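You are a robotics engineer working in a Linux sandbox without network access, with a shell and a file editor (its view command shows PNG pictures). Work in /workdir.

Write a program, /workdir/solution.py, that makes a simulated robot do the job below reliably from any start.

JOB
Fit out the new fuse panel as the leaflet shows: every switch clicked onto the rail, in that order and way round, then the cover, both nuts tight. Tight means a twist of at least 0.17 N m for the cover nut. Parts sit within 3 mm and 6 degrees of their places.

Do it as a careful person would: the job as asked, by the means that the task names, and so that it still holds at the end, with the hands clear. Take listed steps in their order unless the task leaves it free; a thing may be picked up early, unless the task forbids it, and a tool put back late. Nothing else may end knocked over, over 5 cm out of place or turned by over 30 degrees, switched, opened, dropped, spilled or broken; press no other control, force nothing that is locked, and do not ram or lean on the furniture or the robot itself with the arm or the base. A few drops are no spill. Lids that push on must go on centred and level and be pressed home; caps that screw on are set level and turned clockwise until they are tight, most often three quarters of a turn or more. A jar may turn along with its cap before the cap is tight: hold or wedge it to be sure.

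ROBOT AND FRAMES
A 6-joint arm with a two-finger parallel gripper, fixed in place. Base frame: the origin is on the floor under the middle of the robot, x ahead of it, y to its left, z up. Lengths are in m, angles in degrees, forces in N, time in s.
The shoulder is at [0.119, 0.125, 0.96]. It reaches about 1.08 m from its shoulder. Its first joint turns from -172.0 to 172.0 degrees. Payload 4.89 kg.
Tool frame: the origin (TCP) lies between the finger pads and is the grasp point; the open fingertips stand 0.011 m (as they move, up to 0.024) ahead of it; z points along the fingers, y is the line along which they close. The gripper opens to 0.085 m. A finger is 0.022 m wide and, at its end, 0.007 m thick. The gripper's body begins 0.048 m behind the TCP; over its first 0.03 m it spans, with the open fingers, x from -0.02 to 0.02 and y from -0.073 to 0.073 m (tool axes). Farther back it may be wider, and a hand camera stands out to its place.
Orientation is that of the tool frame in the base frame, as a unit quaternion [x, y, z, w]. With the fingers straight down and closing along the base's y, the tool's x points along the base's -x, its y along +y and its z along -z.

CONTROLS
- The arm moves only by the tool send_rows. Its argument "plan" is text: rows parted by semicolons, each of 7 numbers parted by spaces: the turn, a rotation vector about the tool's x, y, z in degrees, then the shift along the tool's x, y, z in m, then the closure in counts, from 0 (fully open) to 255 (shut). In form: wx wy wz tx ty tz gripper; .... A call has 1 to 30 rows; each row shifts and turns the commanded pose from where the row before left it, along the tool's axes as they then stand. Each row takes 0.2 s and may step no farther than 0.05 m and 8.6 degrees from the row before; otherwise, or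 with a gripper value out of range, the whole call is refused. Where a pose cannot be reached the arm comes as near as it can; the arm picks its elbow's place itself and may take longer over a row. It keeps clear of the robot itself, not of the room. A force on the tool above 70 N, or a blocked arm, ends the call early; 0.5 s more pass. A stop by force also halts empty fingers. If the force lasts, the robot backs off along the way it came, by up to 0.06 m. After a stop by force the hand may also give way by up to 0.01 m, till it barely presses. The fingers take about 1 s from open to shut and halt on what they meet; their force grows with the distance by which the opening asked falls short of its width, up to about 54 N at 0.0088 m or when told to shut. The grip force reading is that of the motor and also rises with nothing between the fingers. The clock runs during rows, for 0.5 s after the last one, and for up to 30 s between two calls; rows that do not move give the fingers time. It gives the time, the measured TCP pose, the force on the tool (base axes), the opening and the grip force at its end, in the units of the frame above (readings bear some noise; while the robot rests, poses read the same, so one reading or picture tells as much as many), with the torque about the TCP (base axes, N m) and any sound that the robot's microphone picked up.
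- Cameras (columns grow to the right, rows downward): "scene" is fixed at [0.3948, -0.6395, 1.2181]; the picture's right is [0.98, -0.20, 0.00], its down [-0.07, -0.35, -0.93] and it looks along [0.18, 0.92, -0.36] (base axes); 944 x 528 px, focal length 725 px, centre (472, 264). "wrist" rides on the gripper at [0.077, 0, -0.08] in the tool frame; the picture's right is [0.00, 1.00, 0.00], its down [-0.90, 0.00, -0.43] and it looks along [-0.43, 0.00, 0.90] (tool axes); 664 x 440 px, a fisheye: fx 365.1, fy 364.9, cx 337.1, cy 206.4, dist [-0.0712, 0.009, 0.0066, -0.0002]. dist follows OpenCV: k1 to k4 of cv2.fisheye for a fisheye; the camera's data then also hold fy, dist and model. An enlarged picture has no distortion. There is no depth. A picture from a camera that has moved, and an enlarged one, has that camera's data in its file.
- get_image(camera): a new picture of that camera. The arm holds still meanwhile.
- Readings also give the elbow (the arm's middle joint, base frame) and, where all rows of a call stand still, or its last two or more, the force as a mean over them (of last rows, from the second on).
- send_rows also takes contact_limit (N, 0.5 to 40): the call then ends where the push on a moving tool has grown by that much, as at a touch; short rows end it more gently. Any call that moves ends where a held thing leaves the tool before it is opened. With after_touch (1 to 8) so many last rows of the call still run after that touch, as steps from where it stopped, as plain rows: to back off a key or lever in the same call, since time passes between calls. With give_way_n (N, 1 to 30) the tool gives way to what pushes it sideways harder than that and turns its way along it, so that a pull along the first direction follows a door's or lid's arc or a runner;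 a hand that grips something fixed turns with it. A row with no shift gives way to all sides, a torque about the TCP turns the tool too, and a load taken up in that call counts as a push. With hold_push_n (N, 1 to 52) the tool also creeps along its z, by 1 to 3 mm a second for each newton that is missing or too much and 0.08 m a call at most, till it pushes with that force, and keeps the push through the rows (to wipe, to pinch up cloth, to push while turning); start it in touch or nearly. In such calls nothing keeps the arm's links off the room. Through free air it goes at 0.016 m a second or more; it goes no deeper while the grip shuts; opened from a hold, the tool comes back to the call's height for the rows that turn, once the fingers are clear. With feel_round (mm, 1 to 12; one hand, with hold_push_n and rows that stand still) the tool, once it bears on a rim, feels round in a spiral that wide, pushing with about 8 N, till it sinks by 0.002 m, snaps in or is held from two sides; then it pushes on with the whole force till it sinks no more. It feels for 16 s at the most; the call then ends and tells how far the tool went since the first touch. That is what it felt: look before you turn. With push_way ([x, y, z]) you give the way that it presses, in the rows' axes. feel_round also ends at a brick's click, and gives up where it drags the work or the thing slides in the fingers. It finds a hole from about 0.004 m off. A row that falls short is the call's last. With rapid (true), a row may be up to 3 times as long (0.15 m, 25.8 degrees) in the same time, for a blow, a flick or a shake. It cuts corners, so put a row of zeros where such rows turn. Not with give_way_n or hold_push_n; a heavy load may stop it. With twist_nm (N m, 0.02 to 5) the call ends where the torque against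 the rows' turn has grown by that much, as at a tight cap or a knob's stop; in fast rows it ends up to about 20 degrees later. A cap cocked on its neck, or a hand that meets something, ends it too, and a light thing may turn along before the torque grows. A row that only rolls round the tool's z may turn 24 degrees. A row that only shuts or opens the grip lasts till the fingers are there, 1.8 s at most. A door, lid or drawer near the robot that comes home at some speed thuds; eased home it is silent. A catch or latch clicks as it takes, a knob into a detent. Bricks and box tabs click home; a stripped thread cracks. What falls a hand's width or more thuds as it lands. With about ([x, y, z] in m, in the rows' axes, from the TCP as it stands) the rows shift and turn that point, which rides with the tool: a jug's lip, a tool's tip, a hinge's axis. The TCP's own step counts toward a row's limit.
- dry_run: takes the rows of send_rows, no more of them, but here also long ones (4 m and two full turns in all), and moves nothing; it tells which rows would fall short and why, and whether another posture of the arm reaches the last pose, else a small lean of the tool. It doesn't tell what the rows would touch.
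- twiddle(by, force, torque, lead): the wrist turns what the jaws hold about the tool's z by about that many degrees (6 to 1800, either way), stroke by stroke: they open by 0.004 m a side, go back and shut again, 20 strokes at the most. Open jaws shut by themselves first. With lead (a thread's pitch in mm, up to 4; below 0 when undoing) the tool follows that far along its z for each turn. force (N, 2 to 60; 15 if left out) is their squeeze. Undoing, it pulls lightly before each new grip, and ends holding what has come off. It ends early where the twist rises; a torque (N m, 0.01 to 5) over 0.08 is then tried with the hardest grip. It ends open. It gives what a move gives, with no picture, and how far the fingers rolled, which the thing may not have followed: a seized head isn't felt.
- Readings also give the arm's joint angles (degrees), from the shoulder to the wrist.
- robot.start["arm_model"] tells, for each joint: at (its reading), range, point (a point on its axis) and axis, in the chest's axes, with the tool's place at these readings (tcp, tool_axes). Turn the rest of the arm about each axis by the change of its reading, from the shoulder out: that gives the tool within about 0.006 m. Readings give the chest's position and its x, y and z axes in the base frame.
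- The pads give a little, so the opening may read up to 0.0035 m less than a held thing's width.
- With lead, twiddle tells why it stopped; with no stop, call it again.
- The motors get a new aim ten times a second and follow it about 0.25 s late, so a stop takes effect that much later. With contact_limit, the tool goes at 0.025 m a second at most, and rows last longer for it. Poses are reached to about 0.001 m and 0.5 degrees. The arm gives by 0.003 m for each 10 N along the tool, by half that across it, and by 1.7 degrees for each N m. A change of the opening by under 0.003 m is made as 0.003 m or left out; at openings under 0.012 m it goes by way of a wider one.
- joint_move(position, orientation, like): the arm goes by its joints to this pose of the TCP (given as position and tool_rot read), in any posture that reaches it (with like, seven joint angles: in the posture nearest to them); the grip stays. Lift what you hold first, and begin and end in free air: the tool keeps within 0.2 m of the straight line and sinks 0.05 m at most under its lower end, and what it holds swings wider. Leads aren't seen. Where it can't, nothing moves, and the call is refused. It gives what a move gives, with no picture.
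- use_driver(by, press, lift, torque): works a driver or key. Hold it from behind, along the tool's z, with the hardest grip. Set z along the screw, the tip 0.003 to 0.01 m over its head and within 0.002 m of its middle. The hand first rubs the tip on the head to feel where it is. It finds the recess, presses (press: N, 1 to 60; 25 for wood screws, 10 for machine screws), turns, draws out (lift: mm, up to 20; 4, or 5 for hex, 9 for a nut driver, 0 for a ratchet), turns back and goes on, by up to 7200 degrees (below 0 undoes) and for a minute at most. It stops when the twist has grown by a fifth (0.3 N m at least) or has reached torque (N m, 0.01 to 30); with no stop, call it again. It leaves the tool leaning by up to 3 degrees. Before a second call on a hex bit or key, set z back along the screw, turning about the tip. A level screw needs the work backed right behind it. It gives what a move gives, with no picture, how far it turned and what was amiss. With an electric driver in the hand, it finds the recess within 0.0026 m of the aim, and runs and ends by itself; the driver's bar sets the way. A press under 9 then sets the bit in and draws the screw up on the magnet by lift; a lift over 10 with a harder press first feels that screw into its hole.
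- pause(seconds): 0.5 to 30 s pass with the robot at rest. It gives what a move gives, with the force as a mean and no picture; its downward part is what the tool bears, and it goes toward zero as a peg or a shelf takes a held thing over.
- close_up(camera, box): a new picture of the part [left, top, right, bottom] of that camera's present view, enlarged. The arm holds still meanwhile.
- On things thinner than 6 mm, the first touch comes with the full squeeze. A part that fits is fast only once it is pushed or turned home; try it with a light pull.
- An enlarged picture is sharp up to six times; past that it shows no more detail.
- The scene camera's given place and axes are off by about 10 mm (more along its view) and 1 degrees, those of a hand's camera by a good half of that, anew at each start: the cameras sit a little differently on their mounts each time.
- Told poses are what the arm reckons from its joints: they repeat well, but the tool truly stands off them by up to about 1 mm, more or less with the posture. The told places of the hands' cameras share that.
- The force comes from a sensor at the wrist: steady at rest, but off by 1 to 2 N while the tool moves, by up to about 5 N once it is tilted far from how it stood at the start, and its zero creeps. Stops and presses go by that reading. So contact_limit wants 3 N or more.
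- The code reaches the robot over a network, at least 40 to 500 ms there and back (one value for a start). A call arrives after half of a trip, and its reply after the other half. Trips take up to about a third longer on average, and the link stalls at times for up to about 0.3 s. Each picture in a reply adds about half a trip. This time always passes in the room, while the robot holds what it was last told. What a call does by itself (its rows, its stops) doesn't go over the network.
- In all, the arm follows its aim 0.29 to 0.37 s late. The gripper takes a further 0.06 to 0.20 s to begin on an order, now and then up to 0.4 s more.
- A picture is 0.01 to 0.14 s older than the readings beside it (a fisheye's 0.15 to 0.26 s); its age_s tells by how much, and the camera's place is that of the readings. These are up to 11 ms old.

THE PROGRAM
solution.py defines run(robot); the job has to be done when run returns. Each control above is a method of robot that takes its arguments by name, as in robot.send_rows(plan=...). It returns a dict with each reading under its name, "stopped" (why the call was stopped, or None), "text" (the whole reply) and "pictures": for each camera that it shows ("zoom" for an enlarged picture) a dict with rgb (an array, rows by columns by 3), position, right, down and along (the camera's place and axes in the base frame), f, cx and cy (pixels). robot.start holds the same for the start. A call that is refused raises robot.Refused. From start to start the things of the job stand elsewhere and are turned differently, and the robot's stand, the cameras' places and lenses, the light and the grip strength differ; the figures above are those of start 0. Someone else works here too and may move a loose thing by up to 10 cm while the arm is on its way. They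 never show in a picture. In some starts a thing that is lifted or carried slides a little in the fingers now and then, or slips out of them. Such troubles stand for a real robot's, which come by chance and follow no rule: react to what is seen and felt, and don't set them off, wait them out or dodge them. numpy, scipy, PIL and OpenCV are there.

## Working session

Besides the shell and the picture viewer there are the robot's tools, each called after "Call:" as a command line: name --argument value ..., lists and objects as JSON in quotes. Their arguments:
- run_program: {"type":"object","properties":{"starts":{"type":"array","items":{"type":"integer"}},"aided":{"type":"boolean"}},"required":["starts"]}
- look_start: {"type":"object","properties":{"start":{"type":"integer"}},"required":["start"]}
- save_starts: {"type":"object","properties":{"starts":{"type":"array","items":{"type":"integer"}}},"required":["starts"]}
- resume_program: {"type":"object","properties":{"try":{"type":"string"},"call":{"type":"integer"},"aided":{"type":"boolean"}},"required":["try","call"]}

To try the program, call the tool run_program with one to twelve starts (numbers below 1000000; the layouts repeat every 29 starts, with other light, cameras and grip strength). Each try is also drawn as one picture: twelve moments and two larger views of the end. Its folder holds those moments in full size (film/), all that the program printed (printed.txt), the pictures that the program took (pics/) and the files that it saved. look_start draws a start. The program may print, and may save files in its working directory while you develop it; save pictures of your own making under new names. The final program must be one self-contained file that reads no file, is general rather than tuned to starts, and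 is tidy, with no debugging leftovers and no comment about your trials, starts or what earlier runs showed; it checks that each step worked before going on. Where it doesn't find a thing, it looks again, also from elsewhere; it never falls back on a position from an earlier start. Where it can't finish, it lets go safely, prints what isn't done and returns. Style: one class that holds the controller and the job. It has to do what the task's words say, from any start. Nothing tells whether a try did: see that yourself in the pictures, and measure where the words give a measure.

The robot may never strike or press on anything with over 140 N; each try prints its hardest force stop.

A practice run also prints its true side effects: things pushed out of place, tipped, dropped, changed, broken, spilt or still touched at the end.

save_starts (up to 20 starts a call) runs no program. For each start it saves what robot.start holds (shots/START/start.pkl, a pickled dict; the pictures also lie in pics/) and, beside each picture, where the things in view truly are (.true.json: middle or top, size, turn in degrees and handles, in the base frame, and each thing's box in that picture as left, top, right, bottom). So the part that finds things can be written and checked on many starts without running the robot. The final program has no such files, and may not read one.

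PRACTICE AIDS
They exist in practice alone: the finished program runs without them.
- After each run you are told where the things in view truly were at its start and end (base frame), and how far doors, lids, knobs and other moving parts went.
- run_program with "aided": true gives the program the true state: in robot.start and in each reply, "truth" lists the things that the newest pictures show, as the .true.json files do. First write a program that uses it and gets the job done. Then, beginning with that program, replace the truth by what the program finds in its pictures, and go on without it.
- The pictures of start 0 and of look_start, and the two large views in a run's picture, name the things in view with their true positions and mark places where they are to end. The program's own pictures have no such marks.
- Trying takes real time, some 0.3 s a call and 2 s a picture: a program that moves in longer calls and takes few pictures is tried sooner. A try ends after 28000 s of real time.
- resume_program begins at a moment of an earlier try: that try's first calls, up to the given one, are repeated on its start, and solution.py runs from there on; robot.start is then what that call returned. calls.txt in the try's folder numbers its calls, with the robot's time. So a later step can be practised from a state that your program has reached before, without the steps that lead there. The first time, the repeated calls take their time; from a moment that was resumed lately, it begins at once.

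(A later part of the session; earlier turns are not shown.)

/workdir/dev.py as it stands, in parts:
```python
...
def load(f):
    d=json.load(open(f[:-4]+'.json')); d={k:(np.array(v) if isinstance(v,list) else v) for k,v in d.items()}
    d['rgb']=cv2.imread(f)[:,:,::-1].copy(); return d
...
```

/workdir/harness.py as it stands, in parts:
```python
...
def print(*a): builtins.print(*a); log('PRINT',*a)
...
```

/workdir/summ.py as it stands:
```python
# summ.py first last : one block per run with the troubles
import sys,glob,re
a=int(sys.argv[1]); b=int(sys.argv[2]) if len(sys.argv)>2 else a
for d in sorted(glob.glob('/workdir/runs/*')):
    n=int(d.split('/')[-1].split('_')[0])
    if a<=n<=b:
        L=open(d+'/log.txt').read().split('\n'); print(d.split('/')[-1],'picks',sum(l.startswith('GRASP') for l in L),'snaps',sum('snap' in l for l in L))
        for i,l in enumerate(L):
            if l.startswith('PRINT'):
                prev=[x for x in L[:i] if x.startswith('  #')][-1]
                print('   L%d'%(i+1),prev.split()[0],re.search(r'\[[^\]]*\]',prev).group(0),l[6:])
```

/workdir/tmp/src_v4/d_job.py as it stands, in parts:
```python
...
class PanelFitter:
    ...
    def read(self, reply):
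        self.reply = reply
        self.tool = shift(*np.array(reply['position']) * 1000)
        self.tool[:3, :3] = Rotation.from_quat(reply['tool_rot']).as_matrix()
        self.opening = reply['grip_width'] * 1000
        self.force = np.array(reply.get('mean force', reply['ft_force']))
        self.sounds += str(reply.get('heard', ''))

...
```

Call:
run_program --starts '[66,67,68,69,70,71]'

```text
start 66: the program ran to its end; ended at 1335 s after 726 calls; force stops 0; side effects: none; picture: runs/041_start66/film.png
truly, at the start (base frame, m): fuse panel cover middle [0.507, 0.119, 0.749], turned -46.0 degrees; main switch middle [0.84, 0.076, 0.758], turned -4.0 degrees; earth trip switch middle [0.404, 0.59, 0.758], turned -8.0 degrees; grey breaker middle [0.444, 0.4, 0.779], turned -63.0 degrees; grey breaker middle [0.958, -0.041, 0.779], turned -42.0 degrees; blue breaker middle [0.64, -0.078, 0.779], turned -46.0 degrees; blue breaker middle [0.482, 0.501, 0.779], turned -13.0 degrees; orange breaker middle [0.78, -0.078, 0.779], turned -61.0 degrees; green breaker middle [0.33, 0.244, 0.779], turned -45.0 degrees; yellow breaker middle [0.33, 0.341, 0.779], turned -39.0 degrees; green breaker middle [0.876, 0.001, 0.779], turned -66.0 degrees; cover nut middle [0.541, 0.404, 0.747], turned -127.0 degrees; cover nut middle [0.832, -0.129, 0.747], turned -156.0 degrees
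truly, at the end (base frame, m): fuse panel cover middle [0.651, 0.226, 0.815], turned -45.0 degrees; main switch middle [0.586, 0.291, 0.796], turned -45.0 degrees; earth trip switch middle [0.612, 0.265, 0.796], turned -45.0 degrees; grey breaker middle [0.631, 0.246, 0.796], turned -45.0 degrees; grey breaker middle [0.644, 0.233, 0.796], turned -45.0 degrees; blue breaker middle [0.657, 0.22, 0.796], turned -45.0 degrees; blue breaker middle [0.67, 0.207, 0.796], turned -45.0 degrees; orange breaker middle [0.683, 0.194, 0.796], turned -45.0 degrees; green breaker middle [0.721, 0.155, 0.796], turned -45.0 degrees; yellow breaker middle [0.708, 0.168, 0.796], turned -45.0 degrees; green breaker middle [0.696, 0.181, 0.796], turned -45.0 degrees; cover nut middle [0.746, 0.131, 0.816], turned 67.0 degrees; cover nut middle [0.555, 0.322, 0.816], turned 76.0 degrees; fuse panel leaflet middle [0.874, 0.391, 0.873], turned -57.0 degrees
switch 1 (red): the red part slipped out of the fingers
The panel is fitted out.

start 67: the program ran to its end; ended at 1022 s after 592 calls; force stops 0; side effects: none; picture: runs/041_start67/film.png
truly, at the start (base frame, m): fuse panel cover middle [0.497, 0.19, 0.749], turned -50.0 degrees; main switch middle [0.776, 0.117, 0.779], turned -42.0 degrees; earth trip switch middle [0.238, 0.532, 0.758], turned -163.0 degrees; grey breaker middle [0.356, 0.411, 0.779], turned -35.0 degrees; grey breaker middle [0.886, -0.014, 0.779], turned -35.0 degrees; blue breaker middle [0.666, 0.05, 0.779], turned -57.0 degrees; blue breaker middle [0.4, 0.573, 0.779], turned -32.0 degrees; orange breaker middle [0.751, 0.022, 0.779], turned -50.0 degrees; green breaker middle [0.416, 0.391, 0.779], turned -57.0 degrees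; yellow breaker middle [0.29, 0.43, 0.779], turned -30.0 degrees; green breaker middle [0.851, 0.068, 0.779], turned -33.0 degrees; cover nut middle [0.519, 0.519, 0.747], turned -159.0 degrees; cover nut middle [0.868, 0.201, 0.747], turned -149.0 degrees
truly, at the end (base frame, m): fuse panel cover middle [0.651, 0.297, 0.815], turned -45.0 degrees; main switch middle [0.586, 0.361, 0.796], turned -45.0 degrees; earth trip switch middle [0.612, 0.336, 0.796], turned -45.0 degrees; grey breaker middle [0.631, 0.316, 0.796], turned -45.0 degrees; grey breaker middle [0.644, 0.303, 0.796], turned -45.0 degrees; blue breaker middle [0.657, 0.291, 0.796], turned -45.0 degrees; blue breaker middle [0.67, 0.278, 0.796], turned -45.0 degrees; orange breaker middle [0.683, 0.265, 0.796], turned -45.0 degrees; green breaker middle [0.696, 0.252, 0.796], turned -45.0 degrees; yellow breaker middle [0.708, 0.239, 0.796], turned -45.0 degrees; green breaker middle [0.721, 0.226, 0.796], turned -45.0 degrees; cover nut middle [0.555, 0.392, 0.816], turned 77.0 degrees; cover nut middle [0.746, 0.202, 0.816], turned 53.0 degrees; fuse panel leaflet middle [0.902, 0.45, 0.873], turned -59.0 degrees
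The panel is fitted out.

start 68: the program ran to its end; ended at 1183 s after 607 calls; force stops 0; side effects: none; picture: runs/041_start68/film.png
truly, at the start (base frame, m): fuse panel cover middle [0.534, 0.21, 0.749], turned -46.0 degrees; main switch middle [0.661, 0.011, 0.758], turned 138.0 degrees; earth trip switch middle [0.499, 0.61, 0.758], turned 124.0 degrees; grey breaker middle [0.37, 0.51, 0.779], turned -35.0 degrees; grey breaker middle [0.898, 0.127, 0.779], turned -62.0 degrees; blue breaker middle [0.765, 0.152, 0.779], turned -65.0 degrees; blue breaker middle [0.385, 0.638, 0.779], turned -65.0 degrees; orange breaker middle [0.78, 0.063, 0.779], turned -35.0 degrees; green breaker middle [0.387, 0.404, 0.779], turned -46.0 degrees; yellow breaker middle [0.267, 0.452, 0.779], turned -76.0 degrees; green breaker middle [0.846, 0.147, 0.779], turned -36.0 degrees; cover nut middle [0.459, 0.489, 0.747], turned 97.0 degrees; cover nut middle [0.856, 0.027, 0.747], turned -54.0 degrees
truly, at the end (base frame, m): fuse panel cover middle [0.651, 0.368, 0.815], turned -45.0 degrees; main switch middle [0.586, 0.432, 0.796], turned -45.0 degrees; earth trip switch middle [0.612, 0.406, 0.796], turned -45.0 degrees; grey breaker middle [0.631, 0.387, 0.796], turned -45.0 degrees; grey breaker middle [0.644, 0.374, 0.796], turned -45.0 degrees; blue breaker middle [0.67, 0.348, 0.796], turned -45.0 degrees; blue breaker middle [0.657, 0.361, 0.796], turned -45.0 degrees; orange breaker middle [0.683, 0.336, 0.796], turned -45.0 degrees; green breaker middle [0.696, 0.323, 0.796], turned -45.0 degrees; yellow breaker middle [0.708, 0.31, 0.796], turned -45.0 degrees; green breaker middle [0.721, 0.297, 0.796], turned -45.0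 degrees; cover nut middle [0.555, 0.463, 0.816], turned -26.0 degrees; cover nut middle [0.746, 0.272, 0.816], turned 155.0 degrees; fuse panel leaflet middle [0.871, 0.469, 0.873], turned -58.0 degrees
The panel is fitted out.

start 69: the program ran to its end; ended at 1258 s after 690 calls; force stops 0; side effects: none; picture: runs/041_start69/film.png
truly, at the start (base frame, m): fuse panel cover middle [0.514, 0.253, 0.749], turned -44.0 degrees; main switch middle [0.985, 0.05, 0.758], turned 95.0 degrees; earth trip switch middle [0.353, 0.677, 0.758], turned -43.0 degrees; grey breaker middle [0.31, 0.445, 0.779], turned -70.0 degrees; grey breaker middle [0.918, 0.122, 0.779], turned -21.0 degrees; blue breaker middle [0.681, 0.072, 0.779], turned -35.0 degrees; blue breaker middle [0.416, 0.551, 0.779], turned -56.0 degrees; orange breaker middle [0.821, 0.201, 0.779], turned -31.0 degrees; green breaker middle [0.358, 0.392, 0.779], turned -44.0 degrees; yellow breaker middle [0.327, 0.547, 0.779], turned -50.0 degrees; green breaker middle [0.832, 0.123, 0.779], turned -35.0 degrees; cover nut middle [0.278, 0.577, 0.747], turned 59.0 degrees; cover nut middle [0.738, 0.132, 0.747], turned 12.0 degrees
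truly, at the end (base frame, m): fuse panel cover middle [0.652, 0.367, 0.815], turned -45.0 degrees; main switch middle [0.586, 0.432, 0.796], turned -45.0 degrees; earth trip switch middle [0.612, 0.406, 0.796], turned -45.0 degrees; grey breaker middle [0.631, 0.387, 0.796], turned -45.0 degrees; grey breaker middle [0.644, 0.374, 0.796], turned -45.0 degrees; blue breaker middle [0.657, 0.361, 0.796], turned -45.0 degrees; blue breaker middle [0.67, 0.348, 0.796], turned -45.0 degrees; orange breaker middle [0.683, 0.336, 0.796], turned -45.0 degrees; green breaker middle [0.696, 0.323, 0.796], turned -45.0 degrees; yellow breaker middle [0.708, 0.31, 0.796], turned -45.0 degrees; green breaker middle [0.721, 0.297, 0.796], turned -45.0 degrees; cover nut middle [0.746, 0.272, 0.816], turned -84.0 degrees; cover nut middle [0.555, 0.463, 0.816], turned -111.0 degrees; fuse panel leaflet middle [0.777, 0.603, 0.873], turned -54.0 degrees
starting the right nut: the nut part slipped out of the fingers
The panel is fitted out.

start 70: the program ran to its end; ended at 1297 s after 659 calls; force stops 0; side effects: none; picture: runs/041_start70/film.png
truly, at the start (base frame, m): fuse panel cover middle [0.539, 0.313, 0.749], turned -44.0 degrees; main switch middle [0.893, 0.291, 0.758], turned -20.0 degrees; earth trip switch middle [0.24, 0.567, 0.758], turned -90.0 degrees; grey breaker middle [0.48, 0.617, 0.779], turned -56.0 degrees; grey breaker middle [0.99, 0.135, 0.779], turned -48.0 degrees; blue breaker middle [0.765, 0.164, 0.779], turned -51.0 degrees; blue breaker middle [0.585, 0.68, 0.779], turned -65.0 degrees; orange breaker middle [0.703, 0.083, 0.779], turned -78.0 degrees; green breaker middle [0.428, 0.497, 0.779], turned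 -69.0 degrees; yellow breaker middle [0.369, 0.602, 0.779], turned -35.0 degrees; green breaker middle [0.929, 0.177, 0.779], turned -19.0 degrees; cover nut middle [0.499, 0.562, 0.747], turned 85.0 degrees; cover nut middle [0.792, 0.003, 0.747], turned 126.0 degrees
truly, at the end (base frame, m): fuse panel cover middle [0.687, 0.403, 0.815], turned -45.0 degrees; main switch middle [0.622, 0.467, 0.796], turned -45.0 degrees; earth trip switch middle [0.647, 0.442, 0.796], turned -45.0 degrees; grey breaker middle [0.667, 0.422, 0.796], turned -45.0 degrees; grey breaker middle [0.679, 0.409, 0.796], turned -45.0 degrees; blue breaker middle [0.705, 0.384, 0.796], turned -45.0 degrees; blue breaker middle [0.692, 0.397, 0.796], turned -46.0 degrees; orange breaker middle [0.718, 0.371, 0.796], turned -45.0 degrees; green breaker middle [0.731, 0.358, 0.796], turned -45.0 degrees; yellow breaker middle [0.744, 0.345, 0.796], turned -45.0 degrees; green breaker middle [0.757, 0.332, 0.796], turned -45.0 degrees; cover nut middle [0.59, 0.499, 0.816], turned -43.0 degrees; cover nut middle [0.781, 0.308, 0.816], turned -27.0 degrees; fuse panel leaflet middle [0.935, 0.555, 0.873], turned -37.0 degrees
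The panel is fitted out.

start 71: the program ran to its end; ended at 1237 s after 678 calls; force stops 0; side effects: none; picture: runs/041_start71/film.png
truly, at the start (base frame, m): fuse panel cover middle [0.65, 0.255, 0.749], turned -44.0 degrees; main switch middle [1.019, -0.021, 0.758], turned 130.0 degrees; earth trip switch middle [0.398, 0.621, 0.758], turned 88.0 degrees; grey breaker middle [0.529, 0.539, 0.779], turned -35.0 degrees; grey breaker middle [1.068, 0.145, 0.779], turned -16.0 degrees; blue breaker middle [0.788, 0.095, 0.779], turned -35.0 degrees; blue breaker middle [0.612, 0.706, 0.779], turned -70.0 degrees; orange breaker middle [0.922, 0.105, 0.779], turned -64.0 degrees; green breaker middle [0.538, 0.446, 0.779], turned -26.0 degrees; yellow breaker middle [0.397, 0.503, 0.779], turned -44.0 degrees; green breaker middle [0.993, 0.199, 0.779], turned -28.0 degrees; cover nut middle [0.408, 0.451, 0.747], turned -69.0 degrees; cover nut middle [0.895, 0.013, 0.747], turned 90.0 degrees
truly, at the end (base frame, m): fuse panel cover middle [0.792, 0.368, 0.815], turned -45.0 degrees; main switch middle [0.728, 0.432, 0.796], turned -45.0 degrees; earth trip switch middle [0.753, 0.406, 0.796], turned -45.0 degrees; grey breaker middle [0.773, 0.387, 0.796], turned -45.0 degrees; grey breaker middle [0.786, 0.374, 0.796], turned -45.0 degrees; blue breaker middle [0.798, 0.361, 0.796], turned -45.0 degrees; blue breaker middle [0.811, 0.348, 0.796], turned -45.0 degrees; orange breaker middle [0.824, 0.336, 0.796], turned -46.0 degrees; green breaker middle [0.837, 0.323, 0.796], turned -45.0 degrees; yellow breaker middle [0.85, 0.31, 0.796], turned -45.0 degrees; green breaker middle [0.863, 0.297, 0.796], turned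 -45.0 degrees; cover nut middle [0.887, 0.272, 0.816], turned 130.0 degrees; cover nut middle [0.697, 0.463, 0.816], turned -42.0 degrees; fuse panel leaflet middle [0.959, 0.597, 0.873], turned -37.0 degrees
The panel is fitted out.
```

```bash
cd /workdir; cp -r src tmp/src_v4; python3 summ.py 41; python3 tmp/t_ins.py 41 | cut -c1-200; grep -c " pop" runs/041_*/log.txt; cat > tmp/t_tight2.py <<'E'
import sys,glob,re
for d in sorted(glob.glob('/workdir/runs/*')):
    n=int(d.split('/')[-1].split('_')[0])
    if not int(sys.argv[1])<=n<=int(sys.argv[-1]): continue
    L=open(d+'/log.txt').read().split('\n'); out=d.split('/')[-1]
    for i,l in enumerate(L):
        if l.startswith('TURN_TIGHT'):
            M=lambda x:float(x.rsplit('M',1)[1]); j=i+1; seq=[]
            while ' 3  [' in L[j]: seq.append(round(M(L[j])-M(L[i-2]),2)); j+=1
            out+=' | stop %.2f slow %s'%(M(L[i-4])-M(L[i-2]),seq)
    print(out)
E
python3 tmp/t_tight2.py 41
```

```text
041_start66 picks 18 snaps 10
   L102 #82 [-36.5  11.1 185.5] switch 1 (red): the red part slipped out of the fingers
   L1021 #726 [135.1  -0.8 259.7] The panel is fitted out.
041_start67 picks 14 snaps 10
   L888 #592 [134.8   0.5 259.5] The panel is fitted out.
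041_start68 picks 15 snaps 10
   L923 #607 [134.3  -1.2 260.1] The panel is fitted out.
041_start69 picks 17 snaps 10
   L827 #510 [-341.1 -100.   145. ] starting the right nut: the nut part slipped out of the fingers
   L999 #690 [135.7   0.1 259.5] The panel is fitted out.
041_start70 picks 17 snaps 10
   L997 #659 [135.6  -0.2 260. ] The panel is fitted out.
041_start71 picks 18 snaps 10
   L1026 #678 [134.8  -0.7 228.9] The panel is fitted out.
60 tries; first-try snaps 60 of 60
1 6 pre x   1.1±1.0 Fx   0.0±0.3 max 0.4 | touch x   1.0±0.9 Fx  -0.4±1.1 | snap x   0.4±0.7 Fx  -3.2±1.1 Fz  30.5±6.4 | eased x   0.5±0.7 Fx  -1.2±1.0 Fy  -2.4±1.5 tilt  -0.2±0.7
2 6 pre x   0.8±0.7 Fx   0.2±0.5 max 1.2 | touch x   0.8±0.8 Fx  -0.4±0.4 | snap x   0.3±0.8 Fx  -3.8±1.5 Fz  33.8±4.5 | eased x   0.3±0.8 Fx  -1.0±0.9 Fy  -1.7±1.7 tilt  -0.2±0.7
3 6 pre x   1.1±0.4 Fx   0.2±0.9 max 2.1 | touch x   1.1±0.4 Fx   0.0±0.5 | snap x   0.6±0.3 Fx  -2.6±1.0 Fz  21.7±2.4 | eased x   0.6±0.3 Fx  -0.9±1.4 Fy  -0.8±1.5 tilt  -0.7±0.2
4 6 pre x   1.0±0.3 Fx   0.5±0.4 max 1.0 | touch x   1.0±0.4 Fx   0.2±0.4 | snap x   0.6±0.4 Fx  -3.1±1.6 Fz  26.5±5.7 | eased x   0.4±0.4 Fx  -0.2±0.7 Fy  -0.9±0.7 tilt  -0.6±0.2
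5 6 pre x   1.1±0.5 Fx   0.3±0.5 max 1.3 | touch x   1.1±0.5 Fx   0.1±0.5 | snap x   0.8±0.5 Fx  -2.9±1.4 Fz  29.0±5.1 | eased x   0.6±0.5 Fx  -0.4±1.1 Fy  -0.4±1.5 tilt  -0.7±0.1
6 6 pre x   1.0±0.6 Fx   0.7±0.5 max 1.5 | touch x   1.1±0.7 Fx   0.4±1.1 | snap x   0.6±0.6 Fx  -2.8±1.9 Fz  26.2±4.9 | eased x   0.5±0.6 Fx  -0.7±1.4 Fy   0.4±1.2 tilt  -0.8±0.2
7 6 pre x   1.1±0.1 Fx   0.4±0.4 max 0.9 | touch x   1.1±0.2 Fx   0.3±0.6 | snap x   0.6±0.2 Fx  -3.5±1.0 Fz  25.0±6.2 | eased x   0.4±0.2 Fx  -0.6±0.6 Fy  -0.4±0.5 tilt  -1.0±0.3
8 6 pre x   0.7±0.8 Fx   0.6±0.9 max 2.4 | touch x   0.9±0.8 Fx   0.3±0.8 | snap x   0.6±0.4 Fx  -2.6±1.3 Fz  23.4±5.6 | eased x   0.6±0.4 Fx  -0.6±1.6 Fy  -1.4±0.7 tilt  -0.2±1.2
9 6 pre x   0.9±0.4 Fx   0.8±0.8 max 2.3 | touch x   0.9±0.4 Fx   0.3±0.8 | snap x   0.5±0.4 Fx  -3.0±1.2 Fz  22.9±5.5 | eased x   0.3±0.3 Fx  -0.4±0.9 Fy  -0.7±0.6 tilt  -0.7±0.1
10 6 pre x   0.9±0.4 Fx   0.5±0.4 max 1.1 | touch x   0.9±0.5 Fx   0.4±1.0 | snap x   0.5±0.6 Fx  -3.3±1.8 Fz  25.5±4.5 | eased x   0.5±0.6 Fx  -0.1±0.9 Fy  -0.1±1.4 tilt  -0.6±0.3
[0.1 0.1 0.1 0.1 0.1 0.2 0.2 0.2 0.2 0.3 0.3 0.3 0.4 0.4 0.4 0.4 0.4 0.5 0.6 0.6 0.6 0.6 0.7 0.7 0.8 0.8 0.8 0.9 0.9 0.9 1.  1.  1.  1.1 1.2 1.3 1.5 2.1 2.3 2.4]
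snapF [12.9 13.3 18.5 21.4 25.  31.1 35.9 42.6]
runs/041_start66/log.txt:0
runs/041_start67/log.txt:0
runs/041_start68/log.txt:0
runs/041_start69/log.txt:0
runs/041_start70/log.txt:0
runs/041_start71/log.txt:0
041_start66 | stop -0.26 slow [0.3] | stop -0.12 slow [0.22, 0.45]
041_start67 | stop -0.22 slow [0.33] | stop -0.23 slow [0.2, 0.01, 0.01, 0.22, 0.32]
041_start68 | stop -0.19 slow [0.24, 0.15, 0.25] | stop -0.24 slow [0.2, 0.3]
041_start69 | stop -0.22 slow [0.24, 0.22, 0.37] | stop -0.23 slow [0.17, 0.24, 0.2, 0.39]
041_start70 | stop -0.35 slow [0.19, 0.19, 0.2, 0.1, 0.04, 0.18, 0.28] | stop -0.25 slow [0.15, 0.25]
041_start71 | stop -0.38 slow [0.17, 0.17, 0.15, 0.06, 0.04, 0.18, 0.29] | stop -0.12 slow [0.33]
```

Call:
run_program --starts '[72,73,74,75,76,77]'

```text
start 72: the program ran to its end; ended at 1082 s after 589 calls; force stops 0; side effects: none; picture: runs/042_start72/film.png
truly, at the start (base frame, m): fuse panel cover middle [0.473, 0.273, 0.749], turned -47.0 degrees; main switch middle [0.845, 0.296, 0.779], turned -24.0 degrees; earth trip switch middle [0.783, 0.387, 0.779], turned -142.0 degrees; grey breaker middle [0.418, 0.589, 0.779], turned -46.0 degrees; grey breaker middle [0.933, 0.235, 0.779], turned -10.0 degrees; blue breaker middle [0.709, 0.145, 0.779], turned -42.0 degrees; blue breaker middle [0.53, 0.659, 0.779], turned -18.0 degrees; orange breaker middle [0.762, 0.074, 0.779], turned -68.0 degrees; green breaker middle [0.389, 0.462, 0.779], turned -29.0 degrees; yellow breaker middle [0.257, 0.522, 0.779], turned -22.0 degrees; green breaker middle [0.831, 0.183, 0.779], turned -49.0 degrees; cover nut middle [0.225, 0.578, 0.747], turned -98.0 degrees; cover nut middle [0.709, 0.215, 0.747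], turned 114.0 degrees
truly, at the end (base frame, m): fuse panel cover middle [0.616, 0.402, 0.815], turned -45.0 degrees; main switch middle [0.551, 0.467, 0.796], turned -45.0 degrees; earth trip switch middle [0.577, 0.442, 0.796], turned -45.0 degrees; grey breaker middle [0.596, 0.422, 0.796], turned -45.0 degrees; grey breaker middle [0.609, 0.409, 0.796], turned -45.0 degrees; blue breaker middle [0.622, 0.397, 0.796], turned -45.0 degrees; blue breaker middle [0.634, 0.384, 0.796], turned -45.0 degrees; orange breaker middle [0.647, 0.371, 0.796], turned -45.0 degrees; green breaker middle [0.66, 0.358, 0.796], turned -45.0 degrees; yellow breaker middle [0.673, 0.345, 0.796], turned -45.0 degrees; green breaker middle [0.686, 0.332, 0.796], turned -45.0 degrees; cover nut middle [0.52, 0.499, 0.816], turned 144.0 degrees; cover nut middle [0.711, 0.308, 0.816], turned 151.0 degrees; fuse panel leaflet middle [0.837, 0.562, 0.873], turned -41.0 degrees
The panel is fitted out.

start 73: the program ran to its end; ended at 1160 s after 631 calls; force stops 0; side effects: none; picture: runs/042_start73/film.png
truly, at the start (base frame, m): fuse panel cover middle [0.549, 0.347, 0.749], turned -47.0 degrees; main switch middle [0.775, 0.118, 0.758], turned -36.0 degrees; earth trip switch middle [0.535, 0.758, 0.758], turned -144.0 degrees; grey breaker middle [0.38, 0.653, 0.779], turned -22.0 degrees; grey breaker middle [0.859, 0.374, 0.779], turned -19.0 degrees; blue breaker middle [0.687, 0.223, 0.779], turned -44.0 degrees; blue breaker middle [0.432, 0.823, 0.779], turned -41.0 degrees; orange breaker middle [0.707, 0.172, 0.779], turned -48.0 degrees; green breaker middle [0.457, 0.647, 0.779], turned -35.0 degrees; yellow breaker middle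 [0.3, 0.665, 0.779], turned -67.0 degrees; green breaker middle [0.817, 0.25, 0.779], turned -32.0 degrees; cover nut middle [0.402, 0.492, 0.747], turned 126.0 degrees; cover nut middle [0.711, 0.073, 0.747], turned -73.0 degrees
truly, at the end (base frame, m): fuse panel cover middle [0.652, 0.509, 0.815], turned -45.0 degrees; main switch middle [0.586, 0.573, 0.796], turned -45.0 degrees; earth trip switch middle [0.612, 0.548, 0.796], turned -45.0 degrees; grey breaker middle [0.631, 0.528, 0.796], turned -45.0 degrees; grey breaker middle [0.644, 0.516, 0.796], turned -45.0 degrees; blue breaker middle [0.657, 0.503, 0.796], turned -46.0 degrees; blue breaker middle [0.67, 0.49, 0.796], turned -45.0 degrees; orange breaker middle [0.683, 0.477, 0.796], turned -45.0 degrees; green breaker middle [0.721, 0.438, 0.796], turned -45.0 degrees; yellow breaker middle [0.708, 0.451, 0.796], turned -45.0 degrees; green breaker middle [0.696, 0.464, 0.796], turned -45.0 degrees; cover nut middle [0.555, 0.605, 0.816], turned 5.0 degrees; cover nut middle [0.746, 0.414, 0.816], turned 150.0 degrees; fuse panel leaflet middle [0.885, 0.598, 0.873], turned -44.0 degrees
The panel is fitted out.

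start 74: the program ran to its end; ended at 1840 s after 910 calls; force stops 0; side effects: none; picture: runs/042_start74/film.png
truly, at the start (base frame, m): fuse panel cover middle [0.468, 0.16, 0.749], turned -47.0 degrees; main switch middle [0.659, -0.133, 0.758], turned -150.0 degrees; earth trip switch middle [0.341, 0.67, 0.758], turned 61.0 degrees; grey breaker middle [0.386, 0.435, 0.779], turned -72.0 degrees; grey breaker middle [0.861, -0.003, 0.779], turned -59.0 degrees; blue breaker middle [0.698, 0.001, 0.779], turned -64.0 degrees; blue breaker middle [0.416, 0.597, 0.779], turned -59.0 degrees; orange breaker middle [0.612, 0.025, 0.779], turned -58.0 degrees; green breaker middle [0.301, 0.267, 0.779], turned -48.0 degrees; yellow breaker middle [0.288, 0.398, 0.779], turned -9.0 degrees; green breaker middle [0.778, 0.072, 0.779], turned -36.0 degrees; cover nut middle [0.505, 0.427, 0.747], turned 32.0 degrees; cover nut middle [0.794, -0.149, 0.747], turned 85.0 degrees
truly, at the end (base frame, m): fuse panel cover middle [0.615, 0.262, 0.815], turned -45.0 degrees; main switch middle [0.551, 0.326, 0.796], turned -45.0 degrees; earth trip switch middle [0.577, 0.3, 0.796], turned -45.0 degrees; grey breaker middle [0.596, 0.281, 0.796], turned -45.0 degrees; grey breaker middle [0.609, 0.268, 0.796], turned -45.0 degrees; blue breaker middle [0.622, 0.255, 0.796], turned -45.0 degrees; blue breaker middle [0.634, 0.242, 0.796], turned -45.0 degrees; orange breaker middle [0.647, 0.229, 0.796], turned -45.0 degrees; green breaker middle [0.66, 0.217, 0.796], turned -45.0 degrees; yellow breaker middle [0.673, 0.204, 0.796], turned -45.0 degrees; green breaker middle [0.686, 0.191, 0.796], turned -45.0 degrees; cover nut middle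 [0.711, 0.166, 0.816], turned -136.0 degrees; cover nut middle [0.52, 0.357, 0.816], turned -43.0 degrees; fuse panel leaflet middle [0.751, 0.512, 0.873], turned -55.0 degrees
switch 6 (blue): the blue part slipped out of the fingers
switch 6 (blue): the blue part is not where it was
switch 9 (yellow): the yellow part slipped out of the fingers
starting the left nut: the nut part slipped out of the fingers
The panel is fitted out.

start 75: the program ran to its end; ended at 1552 s after 716 calls; force stops 0; side effects: none; picture: runs/042_start75/film.png
truly, at the start (base frame, m): fuse panel cover middle [0.527, 0.325, 0.749], turned -44.0 degrees; main switch middle [0.943, 0.293, 0.758], turned 54.0 degrees; earth trip switch middle [0.31, 0.755, 0.758], turned -42.0 degrees; grey breaker middle [0.396, 0.581, 0.779], turned -19.0 degrees; grey breaker middle [0.804, 0.267, 0.779], turned -44.0 degrees; blue breaker middle [0.658, 0.145, 0.779], turned -46.0 degrees; blue breaker middle [0.548, 0.651, 0.779], turned -49.0 degrees; orange breaker middle [0.759, 0.142, 0.779], turned -23.0 degrees; green breaker middle [0.432, 0.515, 0.779], turned -51.0 degrees; yellow breaker middle [0.317, 0.486, 0.779], turned -33.0 degrees; green breaker middle [0.843, 0.152, 0.779], turned -44.0 degrees; cover nut middle [0.608, 0.639, 0.747], turned 109.0 degrees; cover nut middle [0.832, 0.037, 0.747], turned -135.0 degrees
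truly, at the end (base frame, m): fuse panel cover middle [0.651, 0.439, 0.815], turned -45.0 degrees; main switch middle [0.586, 0.503, 0.796], turned -45.0 degrees; earth trip switch middle [0.612, 0.477, 0.796], turned -45.0 degrees; grey breaker middle [0.644, 0.445, 0.796], turned -45.0 degrees; grey breaker middle [0.631, 0.458, 0.796], turned -45.0 degrees; blue breaker middle [0.657, 0.432, 0.796], turned -46.0 degrees; blue breaker middle [0.67, 0.419, 0.796], turned -45.0 degrees; orange breaker middle [0.683, 0.406, 0.796], turned -46.0 degrees; green breaker middle [0.696, 0.393, 0.796], turned -46.0 degrees; yellow breaker middle [0.708, 0.38, 0.796], turned -45.0 degrees; green breaker middle [0.721, 0.368, 0.796], turned -45.0 degrees; cover nut middle [0.746, 0.343, 0.816], turned -139.0 degrees; cover nut middle [0.555, 0.534, 0.816], turned 112.0 degrees; fuse panel leaflet middle [0.864, 0.646, 0.873], turned -57.0 degrees
switch 3 (grey): the grey part slipped out of the fingers
switch 4 (grey): the grey part is not where it was
The panel is fitted out.

start 76: the program ran to its end; ended at 1329 s after 615 calls; force stops 0; side effects: none; picture: runs/042_start76/film.png
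truly, at the start (base frame, m): fuse panel cover middle [0.485, 0.196, 0.749], turned -50.0 degrees; main switch middle [0.996, 0.001, 0.758], turned -109.0 degrees; earth trip switch middle [0.477, 0.492, 0.758], turned 166.0 degrees; grey breaker middle [0.345, 0.398, 0.779], turned -73.0 degrees; grey breaker middle [0.811, -0.051, 0.779], turned -34.0 degrees; blue breaker middle [0.687, 0.001, 0.779], turned -24.0 degrees; blue breaker middle [0.389, 0.557, 0.779], turned -42.0 degrees; orange breaker middle [0.676, 0.087, 0.779], turned -78.0 degrees; green breaker middle [0.367, 0.343, 0.779], turned -45.0 degrees; yellow breaker middle [0.329, 0.555, 0.779], turned -39.0 degrees; green breaker middle [0.911, 0.153, 0.779], turned -46.0 degrees; cover nut middle [0.451, 0.662, 0.747], turned 125.0 degrees; cover nut middle [0.762, 0.073, 0.747], turned -89.0 degrees
truly, at the end (base frame, m): fuse panel cover middle [0.652, 0.297, 0.815], turned -45.0 degrees; main switch middle [0.586, 0.361, 0.796], turned -45.0 degrees; earth trip switch middle [0.612, 0.336, 0.796], turned -45.0 degrees; grey breaker middle [0.631, 0.316, 0.796], turned -45.0 degrees; grey breaker middle [0.644, 0.303, 0.796], turned -45.0 degrees; blue breaker middle [0.67, 0.278, 0.796], turned -45.0 degrees; blue breaker middle [0.657, 0.291, 0.796], turned -45.0 degrees; orange breaker middle [0.683, 0.265, 0.796], turned -45.0 degrees; green breaker middle [0.696, 0.252, 0.796], turned -45.0 degrees; yellow breaker middle [0.708, 0.239, 0.796], turned -45.0 degrees; green breaker middle [0.721, 0.226, 0.796], turned -45.0 degrees; cover nut middle [0.746, 0.202, 0.816], turned -34.0 degrees; cover nut middle [0.555, 0.392, 0.816], turned 132.0 degrees; fuse panel leaflet middle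 [0.801, 0.481, 0.873], turned -47.0 degrees
The panel is fitted out.

start 77: the program ran to its end; ended at 1312 s after 634 calls; force stops 0; side effects: none; picture: runs/042_start77/film.png
truly, at the start (base frame, m): fuse panel cover middle [0.463, 0.288, 0.749], turned -48.0 degrees; main switch middle [0.787, 0.028, 0.758], turned -130.0 degrees; earth trip switch middle [0.465, 0.612, 0.758], turned 36.0 degrees; grey breaker middle [0.252, 0.445, 0.779], turned -69.0 degrees; grey breaker middle [0.881, 0.103, 0.779], turned -59.0 degrees; blue breaker middle [0.721, 0.172, 0.779], turned -62.0 degrees; blue breaker middle [0.392, 0.691, 0.779], turned -68.0 degrees; orange breaker middle [0.609, 0.111, 0.779], turned -68.0 degrees; green breaker middle [0.375, 0.53, 0.779], turned -74.0 degrees; yellow breaker middle [0.33, 0.609, 0.779], turned -11.0 degrees; green breaker middle [0.823, 0.178, 0.779], turned -37.0 degrees; cover nut middle [0.222, 0.568, 0.747], turned -55.0 degrees; cover nut middle [0.837, 0.267, 0.747], turned 131.0 degrees
truly, at the end (base frame, m): fuse panel cover middle [0.615, 0.403, 0.815], turned -45.0 degrees; main switch middle [0.551, 0.467, 0.796], turned -45.0 degrees; earth trip switch middle [0.577, 0.442, 0.796], turned -45.0 degrees; grey breaker middle [0.596, 0.422, 0.796], turned -45.0 degrees; grey breaker middle [0.609, 0.409, 0.796], turned -45.0 degrees; blue breaker middle [0.622, 0.397, 0.796], turned -46.0 degrees; blue breaker middle [0.634, 0.384, 0.796], turned -45.0 degrees; orange breaker middle [0.647, 0.371, 0.796], turned -45.0 degrees; green breaker middle [0.66, 0.358, 0.796], turned -45.0 degrees; yellow breaker middle [0.673, 0.345, 0.796], turned -45.0 degrees; green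 breaker middle [0.686, 0.332, 0.796], turned -45.0 degrees; cover nut middle [0.52, 0.499, 0.816], turned -174.0 degrees; cover nut middle [0.711, 0.308, 0.816], turned -20.0 degrees; fuse panel leaflet middle [0.855, 0.475, 0.873], turned -39.0 degrees
The panel is fitted out.
```

```bash
cd /workdir; cat > tmp/t_moved.py <<'E'
import sys,glob,re,pickle,numpy as np
exec(open('/workdir/lib.py').read())
for d in sorted(glob.glob('/workdir/runs/*')):
    n=int(d.split('/')[-1].split('_')[0])
    if not int(sys.argv[1])<=n<=int(sys.argv[-1]): continue
    L=open(d+'/log.txt').read().split('\n')
    for i,l in enumerate(L):
        if l.startswith('PRINT') and ('not where' in l or 'met some' in l):
            j=max(k for k in range(i) if L[k].startswith(('REACH','LET_GO','GRASP')))
            c=max(k for k in range(i) if L[k].startswith('CONFIRM'))
            call=int(L[i+1].split('#')[1]); st=pickle.load(open(d+'/state_recover_%d.pkl'%call,'rb')); B=np.linalg.inv(st['box'])
            before=[(p.kind,(B@p.pose)[:3,3]) for p in st['loose']]
            e=next(k for k in range(i,len(L)) if L[k].startswith('STOCK'))
            after=[(k,np.array(eval(v))) for x in L[i:e] if 'adopt' in x for k,v in re.findall(r"\('(\w+)', (\[[^\]]*\])",x)]
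            moved=[(k,p.round().tolist(),round(min(np.linalg.norm(p-q) for kk,q in after))) for k,p in before if min(np.linalg.norm(p-q) for kk,q in after)>3.5]
            new=[(k,q.tolist()) for k,q in after if min(np.linalg.norm(p-q) for kk,p in before)>3.5]
            print(d.split('/')[-1],'L%d'%i,l[6:],'|',L[j],'|',L[c],[x.split('[')[0].strip() for x in L[c+1:i]],'\n     gone',moved,'new',new)
E
python3 tmp/t_moved.py 37 42 2>&1 | cut -c1-330
```

```text
037_start28 L17 switch 1 (red): the red part is not where it was | REACH #64 red | CONFIRM #66 red ['fit dbl sup 0.11 n 171'] 
     gone [('red', [249.0, 49.0, 18.0], 65)] new [('red', [290.0, -1.0, 18.0])]
037_start60 L509 switch 4 (grey): the grey part is not where it was | LET_GO #430 54 | CONFIRM #432 grey ['fit brk sup 0.19 n 163'] 
     gone [('grey', [-285.0, -140.0, 0.0], 16)] new [('grey', [-296.0, -129.0, 0.0])]
038_start62 L584 switch 6 (blue): the blue part is not where it was | LET_GO #433 54 | CONFIRM #435 blue ['fit brk sup 0.34 n 165'] 
     gone [('blue', [310.0, -0.0, 0.0], 10)] new [('blue', [304.0, 8.0, 0.0])]
038_start65 L425 switch 6 (blue): the blue part is not where it was | LET_GO #281 54 | CONFIRM #283 blue ['fit brk sup 0.22 n 163'] 
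     gone [('blue', [-355.0, 35.0, 0.0], 12)] new [('blue', [-343.0, 32.0, -0.0])]
042_start74 L435 switch 6 (blue): the blue part is not where it was | LET_GO #300 54 | CONFIRM #302 blue ['fit brk sup 0.18 n 163'] 
     gone [('blue', [-320.0, 35.0, 0.0], 16)] new [('blue', [-305.0, 31.0, 0.0])]
042_start75 L328 switch 4 (grey): the grey part is not where it was | LET_GO #229 54 | CONFIRM #231 grey ['fit brk sup 0.34 n 164'] 
     gone [('grey', [-320.0, -105.0, 0.0], 11)] new [('grey', [-310.0, -101.0, -0.0])]
```

```bash
cd /workdir; sed -n 398,436p runs/042_start74/log.txt | cut -c1-175; echo; sed -n 305,329p runs/042_start75/log.txt | cut -c1-175; python3 show.py 42_74 295 297 302:raw >/dev/null 2>&1; cat show.py | head -30
```

```text
ABOUT #284 7 [-215.   58.  154.]
STOCK 37.0s mount [-0.89  5.79 -6.44  0.43  0.41  0.18] box [614.99 262.29 740.27] missing []
PLAN_MOVE #284 blue
   plan 1.2s width 45 grip [  16.71    0.     72.02   -0.   -130.     -0.  ] goal [-320.     35.      0.      0.      0.    -14.98]
REACH #284 blue
  #285 t532 2  [-182.4  107.5  249.7] lag [0.5 0.  0.1] [-0.28  0.04 -0.04] F [0.7 0.3 0.2] w54.3    
  #287 t542 39  [-414.4   46.3   70.9] lag [-0.4 -0.2 -0.6] [-0.02  0.04 -0.01] F [ 0.4 -0.7 -0.6] w54.3    
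CONFIRM #287 blue
      fit brk sup 0.69 n 216 [-0.1   0.12 -1.01  0.01  0.   -0.  ]
      fit nut sup 0.74 n 67 [ 1.58 -0.13  0.06  0.   -0.   -0.  ]
      fit brk sup 0.63 n 48 [ 0.69 -1.44  0.   -0.   -0.    0.42]
GRASP #288 blue
  #289 t543 3  [-395.7   44.4   50. ] lag [-0.6 -0.4 -0. ] [-0.02  0.04 -0.01] F [ 0.3 -0.7 -0.7] w54.3    
  #290 t546 5 {'contact_limit': 6} [-374.9   43.1   25.6] lag [-0.2  0.3  0.1] [-0.02  0.04 -0.01] F [ 0.2 -0.8 -0.3] w54.3    
CONFIRM #290 blue
      fit brk sup 0.77 n 125 [-0.07 -0.2  -1.19  0.13  0.   -0.  ]
      fit nut sup 0.67 n 55 [ 0.55  0.21  0.07  0.    0.   -0.  ]
  #292 t548 2  [-375.    43.1   25.8] lag [-0.4  0.3  0.3] [0.05 0.17 0.01] F [ 0.1 -0.9 -0.4] w44.9    
  #293 t549 3 {'contact_limit': 40} [-375.1   42.7   39.4] lag [-0.5 -0.1 -0.1] [0.05 0.17 0.01] F [ 0.2 -0.9 -1.6] w44.9    
  #294 t551 3  [-374.6   42.5   65.7] lag [-0.  -0.4  0.2] [0.05 0.17 0.01] F [ 0.  -1.5 -1.3] w44.9    
SET_DOWN #294
  #295 t556 22  [-303.6   30.3  108.6] lag [-0.1 -0.3  0. ] [-0.01  0.03  0.06] F [ 0.5  0.8 -1.3] w44.9    
MEASURE_HELD #296
      fit brk sup 0.66 n 106 [-0.4  -0.21 -0.03 -0.05  0.16 -0.07]
      fit brk sup 0.51 n 107 [-10.32  -0.26  -1.48  -0.18   7.8    0.04]
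   slide [-0.98 -0.16  1.46 -0.08 -0.02 -0.04] True
  #297 t558 3  [-303.6   30.4   82.4] lag [-0.2 -0.3 -0.3] [-0.02  0.2  -0.01] F [ 0.6  0.6 -1.5] w44.9    
MEASURE_HELD #298
      fit brk sup 0.66 n 106 [ 0.05 -0.16 -0.09 -0.03 -0.04 -0.02]
      fit brk sup 0.74 n 114 [-17.08   0.15  -0.88   0.08  13.58  -0.19]
   slide [-5.79 -0.18  6.33 -0.27 13.56  0.01] True
  #299 t560 4  [-304.6   31.7   84.4] lag [ 0.1  0.6 -0.1] [ 0.32  0.15 -0.27] F [ 0.5  0.6 -1.4] w44.9    
  #300 t562 7 {'contact_limit': 4} [-305.1   31.7   76.3] lag [-0.4  0.6  0. ] [ 0.35  0.16 -0.17] F [0.1 0.9 0.4] w44.9  stopped in row 7: the force on the tool changed by  
LET_GO #300 54
  #301 t564 2  [-305.1   31.8   76.4] lag [-0.5  0.7  0.1] [-0.21 -0.14 -0.17] F [0.1 0.7 0.2] w54.0    
  #302 t566 6  [-270.2   22.9  124.9] lag [-0.   0.7  0.3] [ 0.02 -0.    0.25] F [ 0.3  0.1 -0.3] w54.0    
CONFIRM #302 blue
      fit brk sup 0.18 n 163 [-1.75  0.44 -0.01 -0.    0.   -0.03]
PRINT switch 6 (blue): the blue part is not where it was

      fit brk sup 0.71 n 121 [ 0.02  0.19 -1.7   0.66  0.   -0.  ]
      fit brk sup 0.81 n 27 [ 2.37 -1.06  0.27  0.   -0.   -1.12]
      fit brk sup 0.73 n 93 [ 1.29  0.23  0.06  0.    0.   -0.46]
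  #221 t472 2  [-342.3 -130.    25.5] lag [ 0.  -0.2 -0.1] [-0.03 -0.09  0.22] F [-0.1 -0.1  1.1] w44.8    
  #222 t473 3 {'contact_limit': 40} [-342.  -129.6   39.3] lag [ 0.3  0.2 -0.3] [ 0.04 -0.    0.28] F [-0.2  0.1 -0.8] w44.8    
  #223 t475 3  [-342.  -129.7   64.7] lag [ 0.3  0.  -0.9] [-0.05  0.02  0.11] F [ 0.1 -0.  -0.4] w44.8    
SET_DOWN #223
  #224 t480 21  [-304.3 -101.   109.3] lag [-0.4 -0.3  0.5] [-0.09 -0.1  -0.11] F [ 0.3 -0.1 -2.5] w44.8    
MEASURE_HELD #225
      fit brk sup 0.60 n 109 [-2.57 -0.65  0.29 -0.13  1.95 -0.01]
      fit brk sup 0.75 n 108 [-13.1   -0.57   0.53  -0.08  10.59  -0.15]
   slide [-4.19 -0.51  3.62 -0.36 10.67 -0.17] True
  #226 t483 4  [-304.8  -99.7   86.8] lag [0.1 0.7 0.3] [ 0.19 -0.15 -0.18] F [ 0.3 -0.1 -2.2] w44.8    
MEASURE_HELD #227
      fit brk sup 0.81 n 112 [ 0.32  0.01  0.08  0.09 -0.05  0.13]
      fit brk sup 0.77 n 82 [-0.22 -0.32  0.41 -0.16  0.43  0.16]
   slide [-4.33 -0.57  3.39 -0.33 10.62 -0.33] True
  #228 t485 3  [-304.8  -99.8   81.6] lag [0.4 0.6 0.2] [ 0.17 -0.12  0.1 ] F [ 0.1 -0.4 -1.8] w44.8    
  #229 t487 7 {'contact_limit': 4} [-304.8  -99.8   76.3] lag [0.4 0.6 0. ] [ 0.41 -0.1   0.02] F [ 0.2 -0.5 -0.4] w44.8  stopped in row 7: the force on the tool changed by  
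LET_GO #229 54
  #230 t489 2  [-304.7  -99.8   76.3] lag [0.5 0.6 0. ] [-0.06  0.21 -0.03] F [ 0.4 -0.3 -0.6] w53.9    
  #231 t491 6  [-267.9  -90.2  122.2] lag [ 0.6 -0.  -0.5] [-0.06  0.21 -0.03] F [ 0.  -0.8 -1.4] w53.9    
CONFIRM #231 grey
      fit brk sup 0.34 n 164 [ 6.06  0.51 -0.1   0.    0.    0.21]
PRINT switch 4 (grey): the grey part is not where it was
# show.py run n1 n2 ...  (n may be given as n:raw) : overlays of the logged fits
import sys
exec(open('/workdir/lib.py').read())
r=sys.argv[1]; fits=load_fits(r); ims=[]
for a in sys.argv[2:]:
    n=int(a.split(':')[0]); v=load_view(r,n); im=None
    base=v.rgb[:,:,::-1].astype('u1').copy()
    for d in fits:
        if d['n']==n and ':' not in a:
            T=d['r'][0]; th=d['thing']; oth=d['a'][0] if d['a'] else NONE
            X=place(T,th.points); ok=in_sight(v,X,np.concatenate([T@th.blocks,oth]))
            for u in project(v,X[ok]): cv2.circle(base,tuple(int(x) for x in u*16),16,(0,0,255) if d['nm']!='box' else (255,0,255),-1,cv2.LINE_AA,4)
    cv2.putText(base,a,(5,20),0,.7,(0,255,0),2); ims.append(base)
tile(ims,min(len(ims),3) if len(ims)!=4 else 2,scale=1 if len(ims)<3 else .75)
```

```bash
cd /workdir; python3 show.py 42_74 296 298 303:raw 2>&1 | tail -1; python3 show.py 42_74 296 298 302:raw 2>&1 | tail -1;  ls -la tmp/a.png
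```

```text
FileNotFoundError: [Errno 2] No such file or directory: '/workdir/runs/042_start74/view302.pkl'
-rw-r--r-- 1 agent agent 705946 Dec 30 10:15 tmp/a.png
```

View /workdir/tmp/a.png

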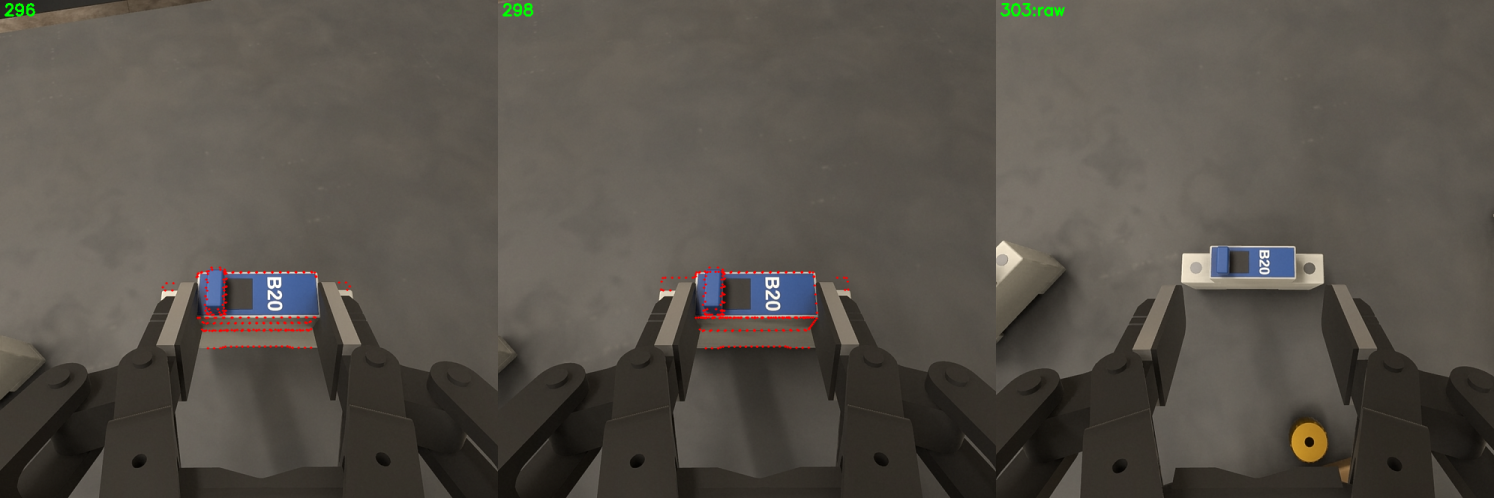

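```bash
cd /workdir; cat > tmp/t_held.py <<'E'
import sys,glob,re,numpy as np
np.set_printoptions(precision=1,suppress=True,linewidth=200)
def vec(l): return np.array(re.findall(r'\[([-\d. e+]*)\]',l)[0].split(),float)
N=0; near=[]
for d in sorted(glob.glob('/workdir/runs/*')):
    n=int(d.split('/')[-1].split('_')[0])
    if not int(sys.argv[1])<=n<=int(sys.argv[-1]): continue
    L=open(d+'/log.txt').read().split('\n'); prev=np.zeros(6); ctx=''
    for i,l in enumerate(L):
        if l.startswith('GRASP'): prev=np.zeros(6)
        if l.startswith(('SIGHT','SET_DOWN')): ctx=l[:3]
        if l.startswith('MEASURE_HELD') and L[i+3].startswith('   slide'):
            a,b=(float(L[i+k].split()[3]) for k in (1,2)); s=vec(L[i+3]); N+=1; ch=s-prev; prev=s
            if b>a+0.04 and (abs(ch[4])>3.5 or a>0.5 and np.abs(ch[:3]).max()>2.5):
                nxt=next((x[6:60] for x in L[i:i+16] if x.startswith('PRINT')),'')
                print(d.split('/')[-1][1:].replace('start',''),l.split()[1],ctx,L[i+1].split()[1],a,b,ch[[0,2,4]],nxt)
            elif b>a+0.04 and a<=0.5: near.append((a,b,*ch[[0,2,4]]))
print(N,len(near)); print(np.round(np.percentile(near,[0,10,50,90,100],axis=0),2).tolist())
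E
python3 tmp/t_held.py 32 42
```

```text
32_12 #109 SET dbl 0.59 0.67 [-4.1  3.5  7.5] 
32_12 #286 SET brk 0.5 0.73 [-4.5  3.4 10.9] 
32_14 #267 SET brk 0.47 0.65 [ 0.5  0.3 -4.7] 
32_17 #310 SET brk 0.62 0.82 [ 1.1  1.1 -4.5] 
34_17 #876 SET nut 0.6 0.65 [ 2.2 -0.3 -4.6] 
35_21 #833 SET brk 0.53 0.68 [-3.3  3.2 11.6] switch 6 (blue): the blue part is not where it was
35_21 #1118 SET brk 0.49 0.65 [-4.9  6.1 12.4] 
37_60 #426 SET brk 0.56 0.73 [-5.6  5.  13.2] 
38_62 #471 SIG brk 0.53 0.66 [-2.8  4.1  3. ] 
38_62 #809 SET nut 0.86 0.91 [-2.   1.2  6.2] 
38_63 #335 SIG brk 0.54 0.64 [ 0.2  3.  -0.3] 
38_65 #277 SET brk 0.58 0.76 [-4.3  3.  10.3] 
42_74 #68 SET dbl 0.7 0.75 [ 0.2 -2.6  1.5] 
42_74 #298 SET brk 0.66 0.74 [-4.8  4.9 13.6] switch 6 (blue): the blue part is not where it was
42_75 #225 SET brk 0.6 0.75 [-4.2  3.6 10.7] 
1324 33
[[0.21, 0.28, -7.51, 0.0, -2.13], [0.22, 0.36, -1.22, 0.51, -1.48], [0.32, 0.6, -0.19, 5.16, -0.01], [0.44, 0.66, 0.97, 9.76, 0.42], [0.5, 0.7, 7.06, 14.11, 1.1]]
```

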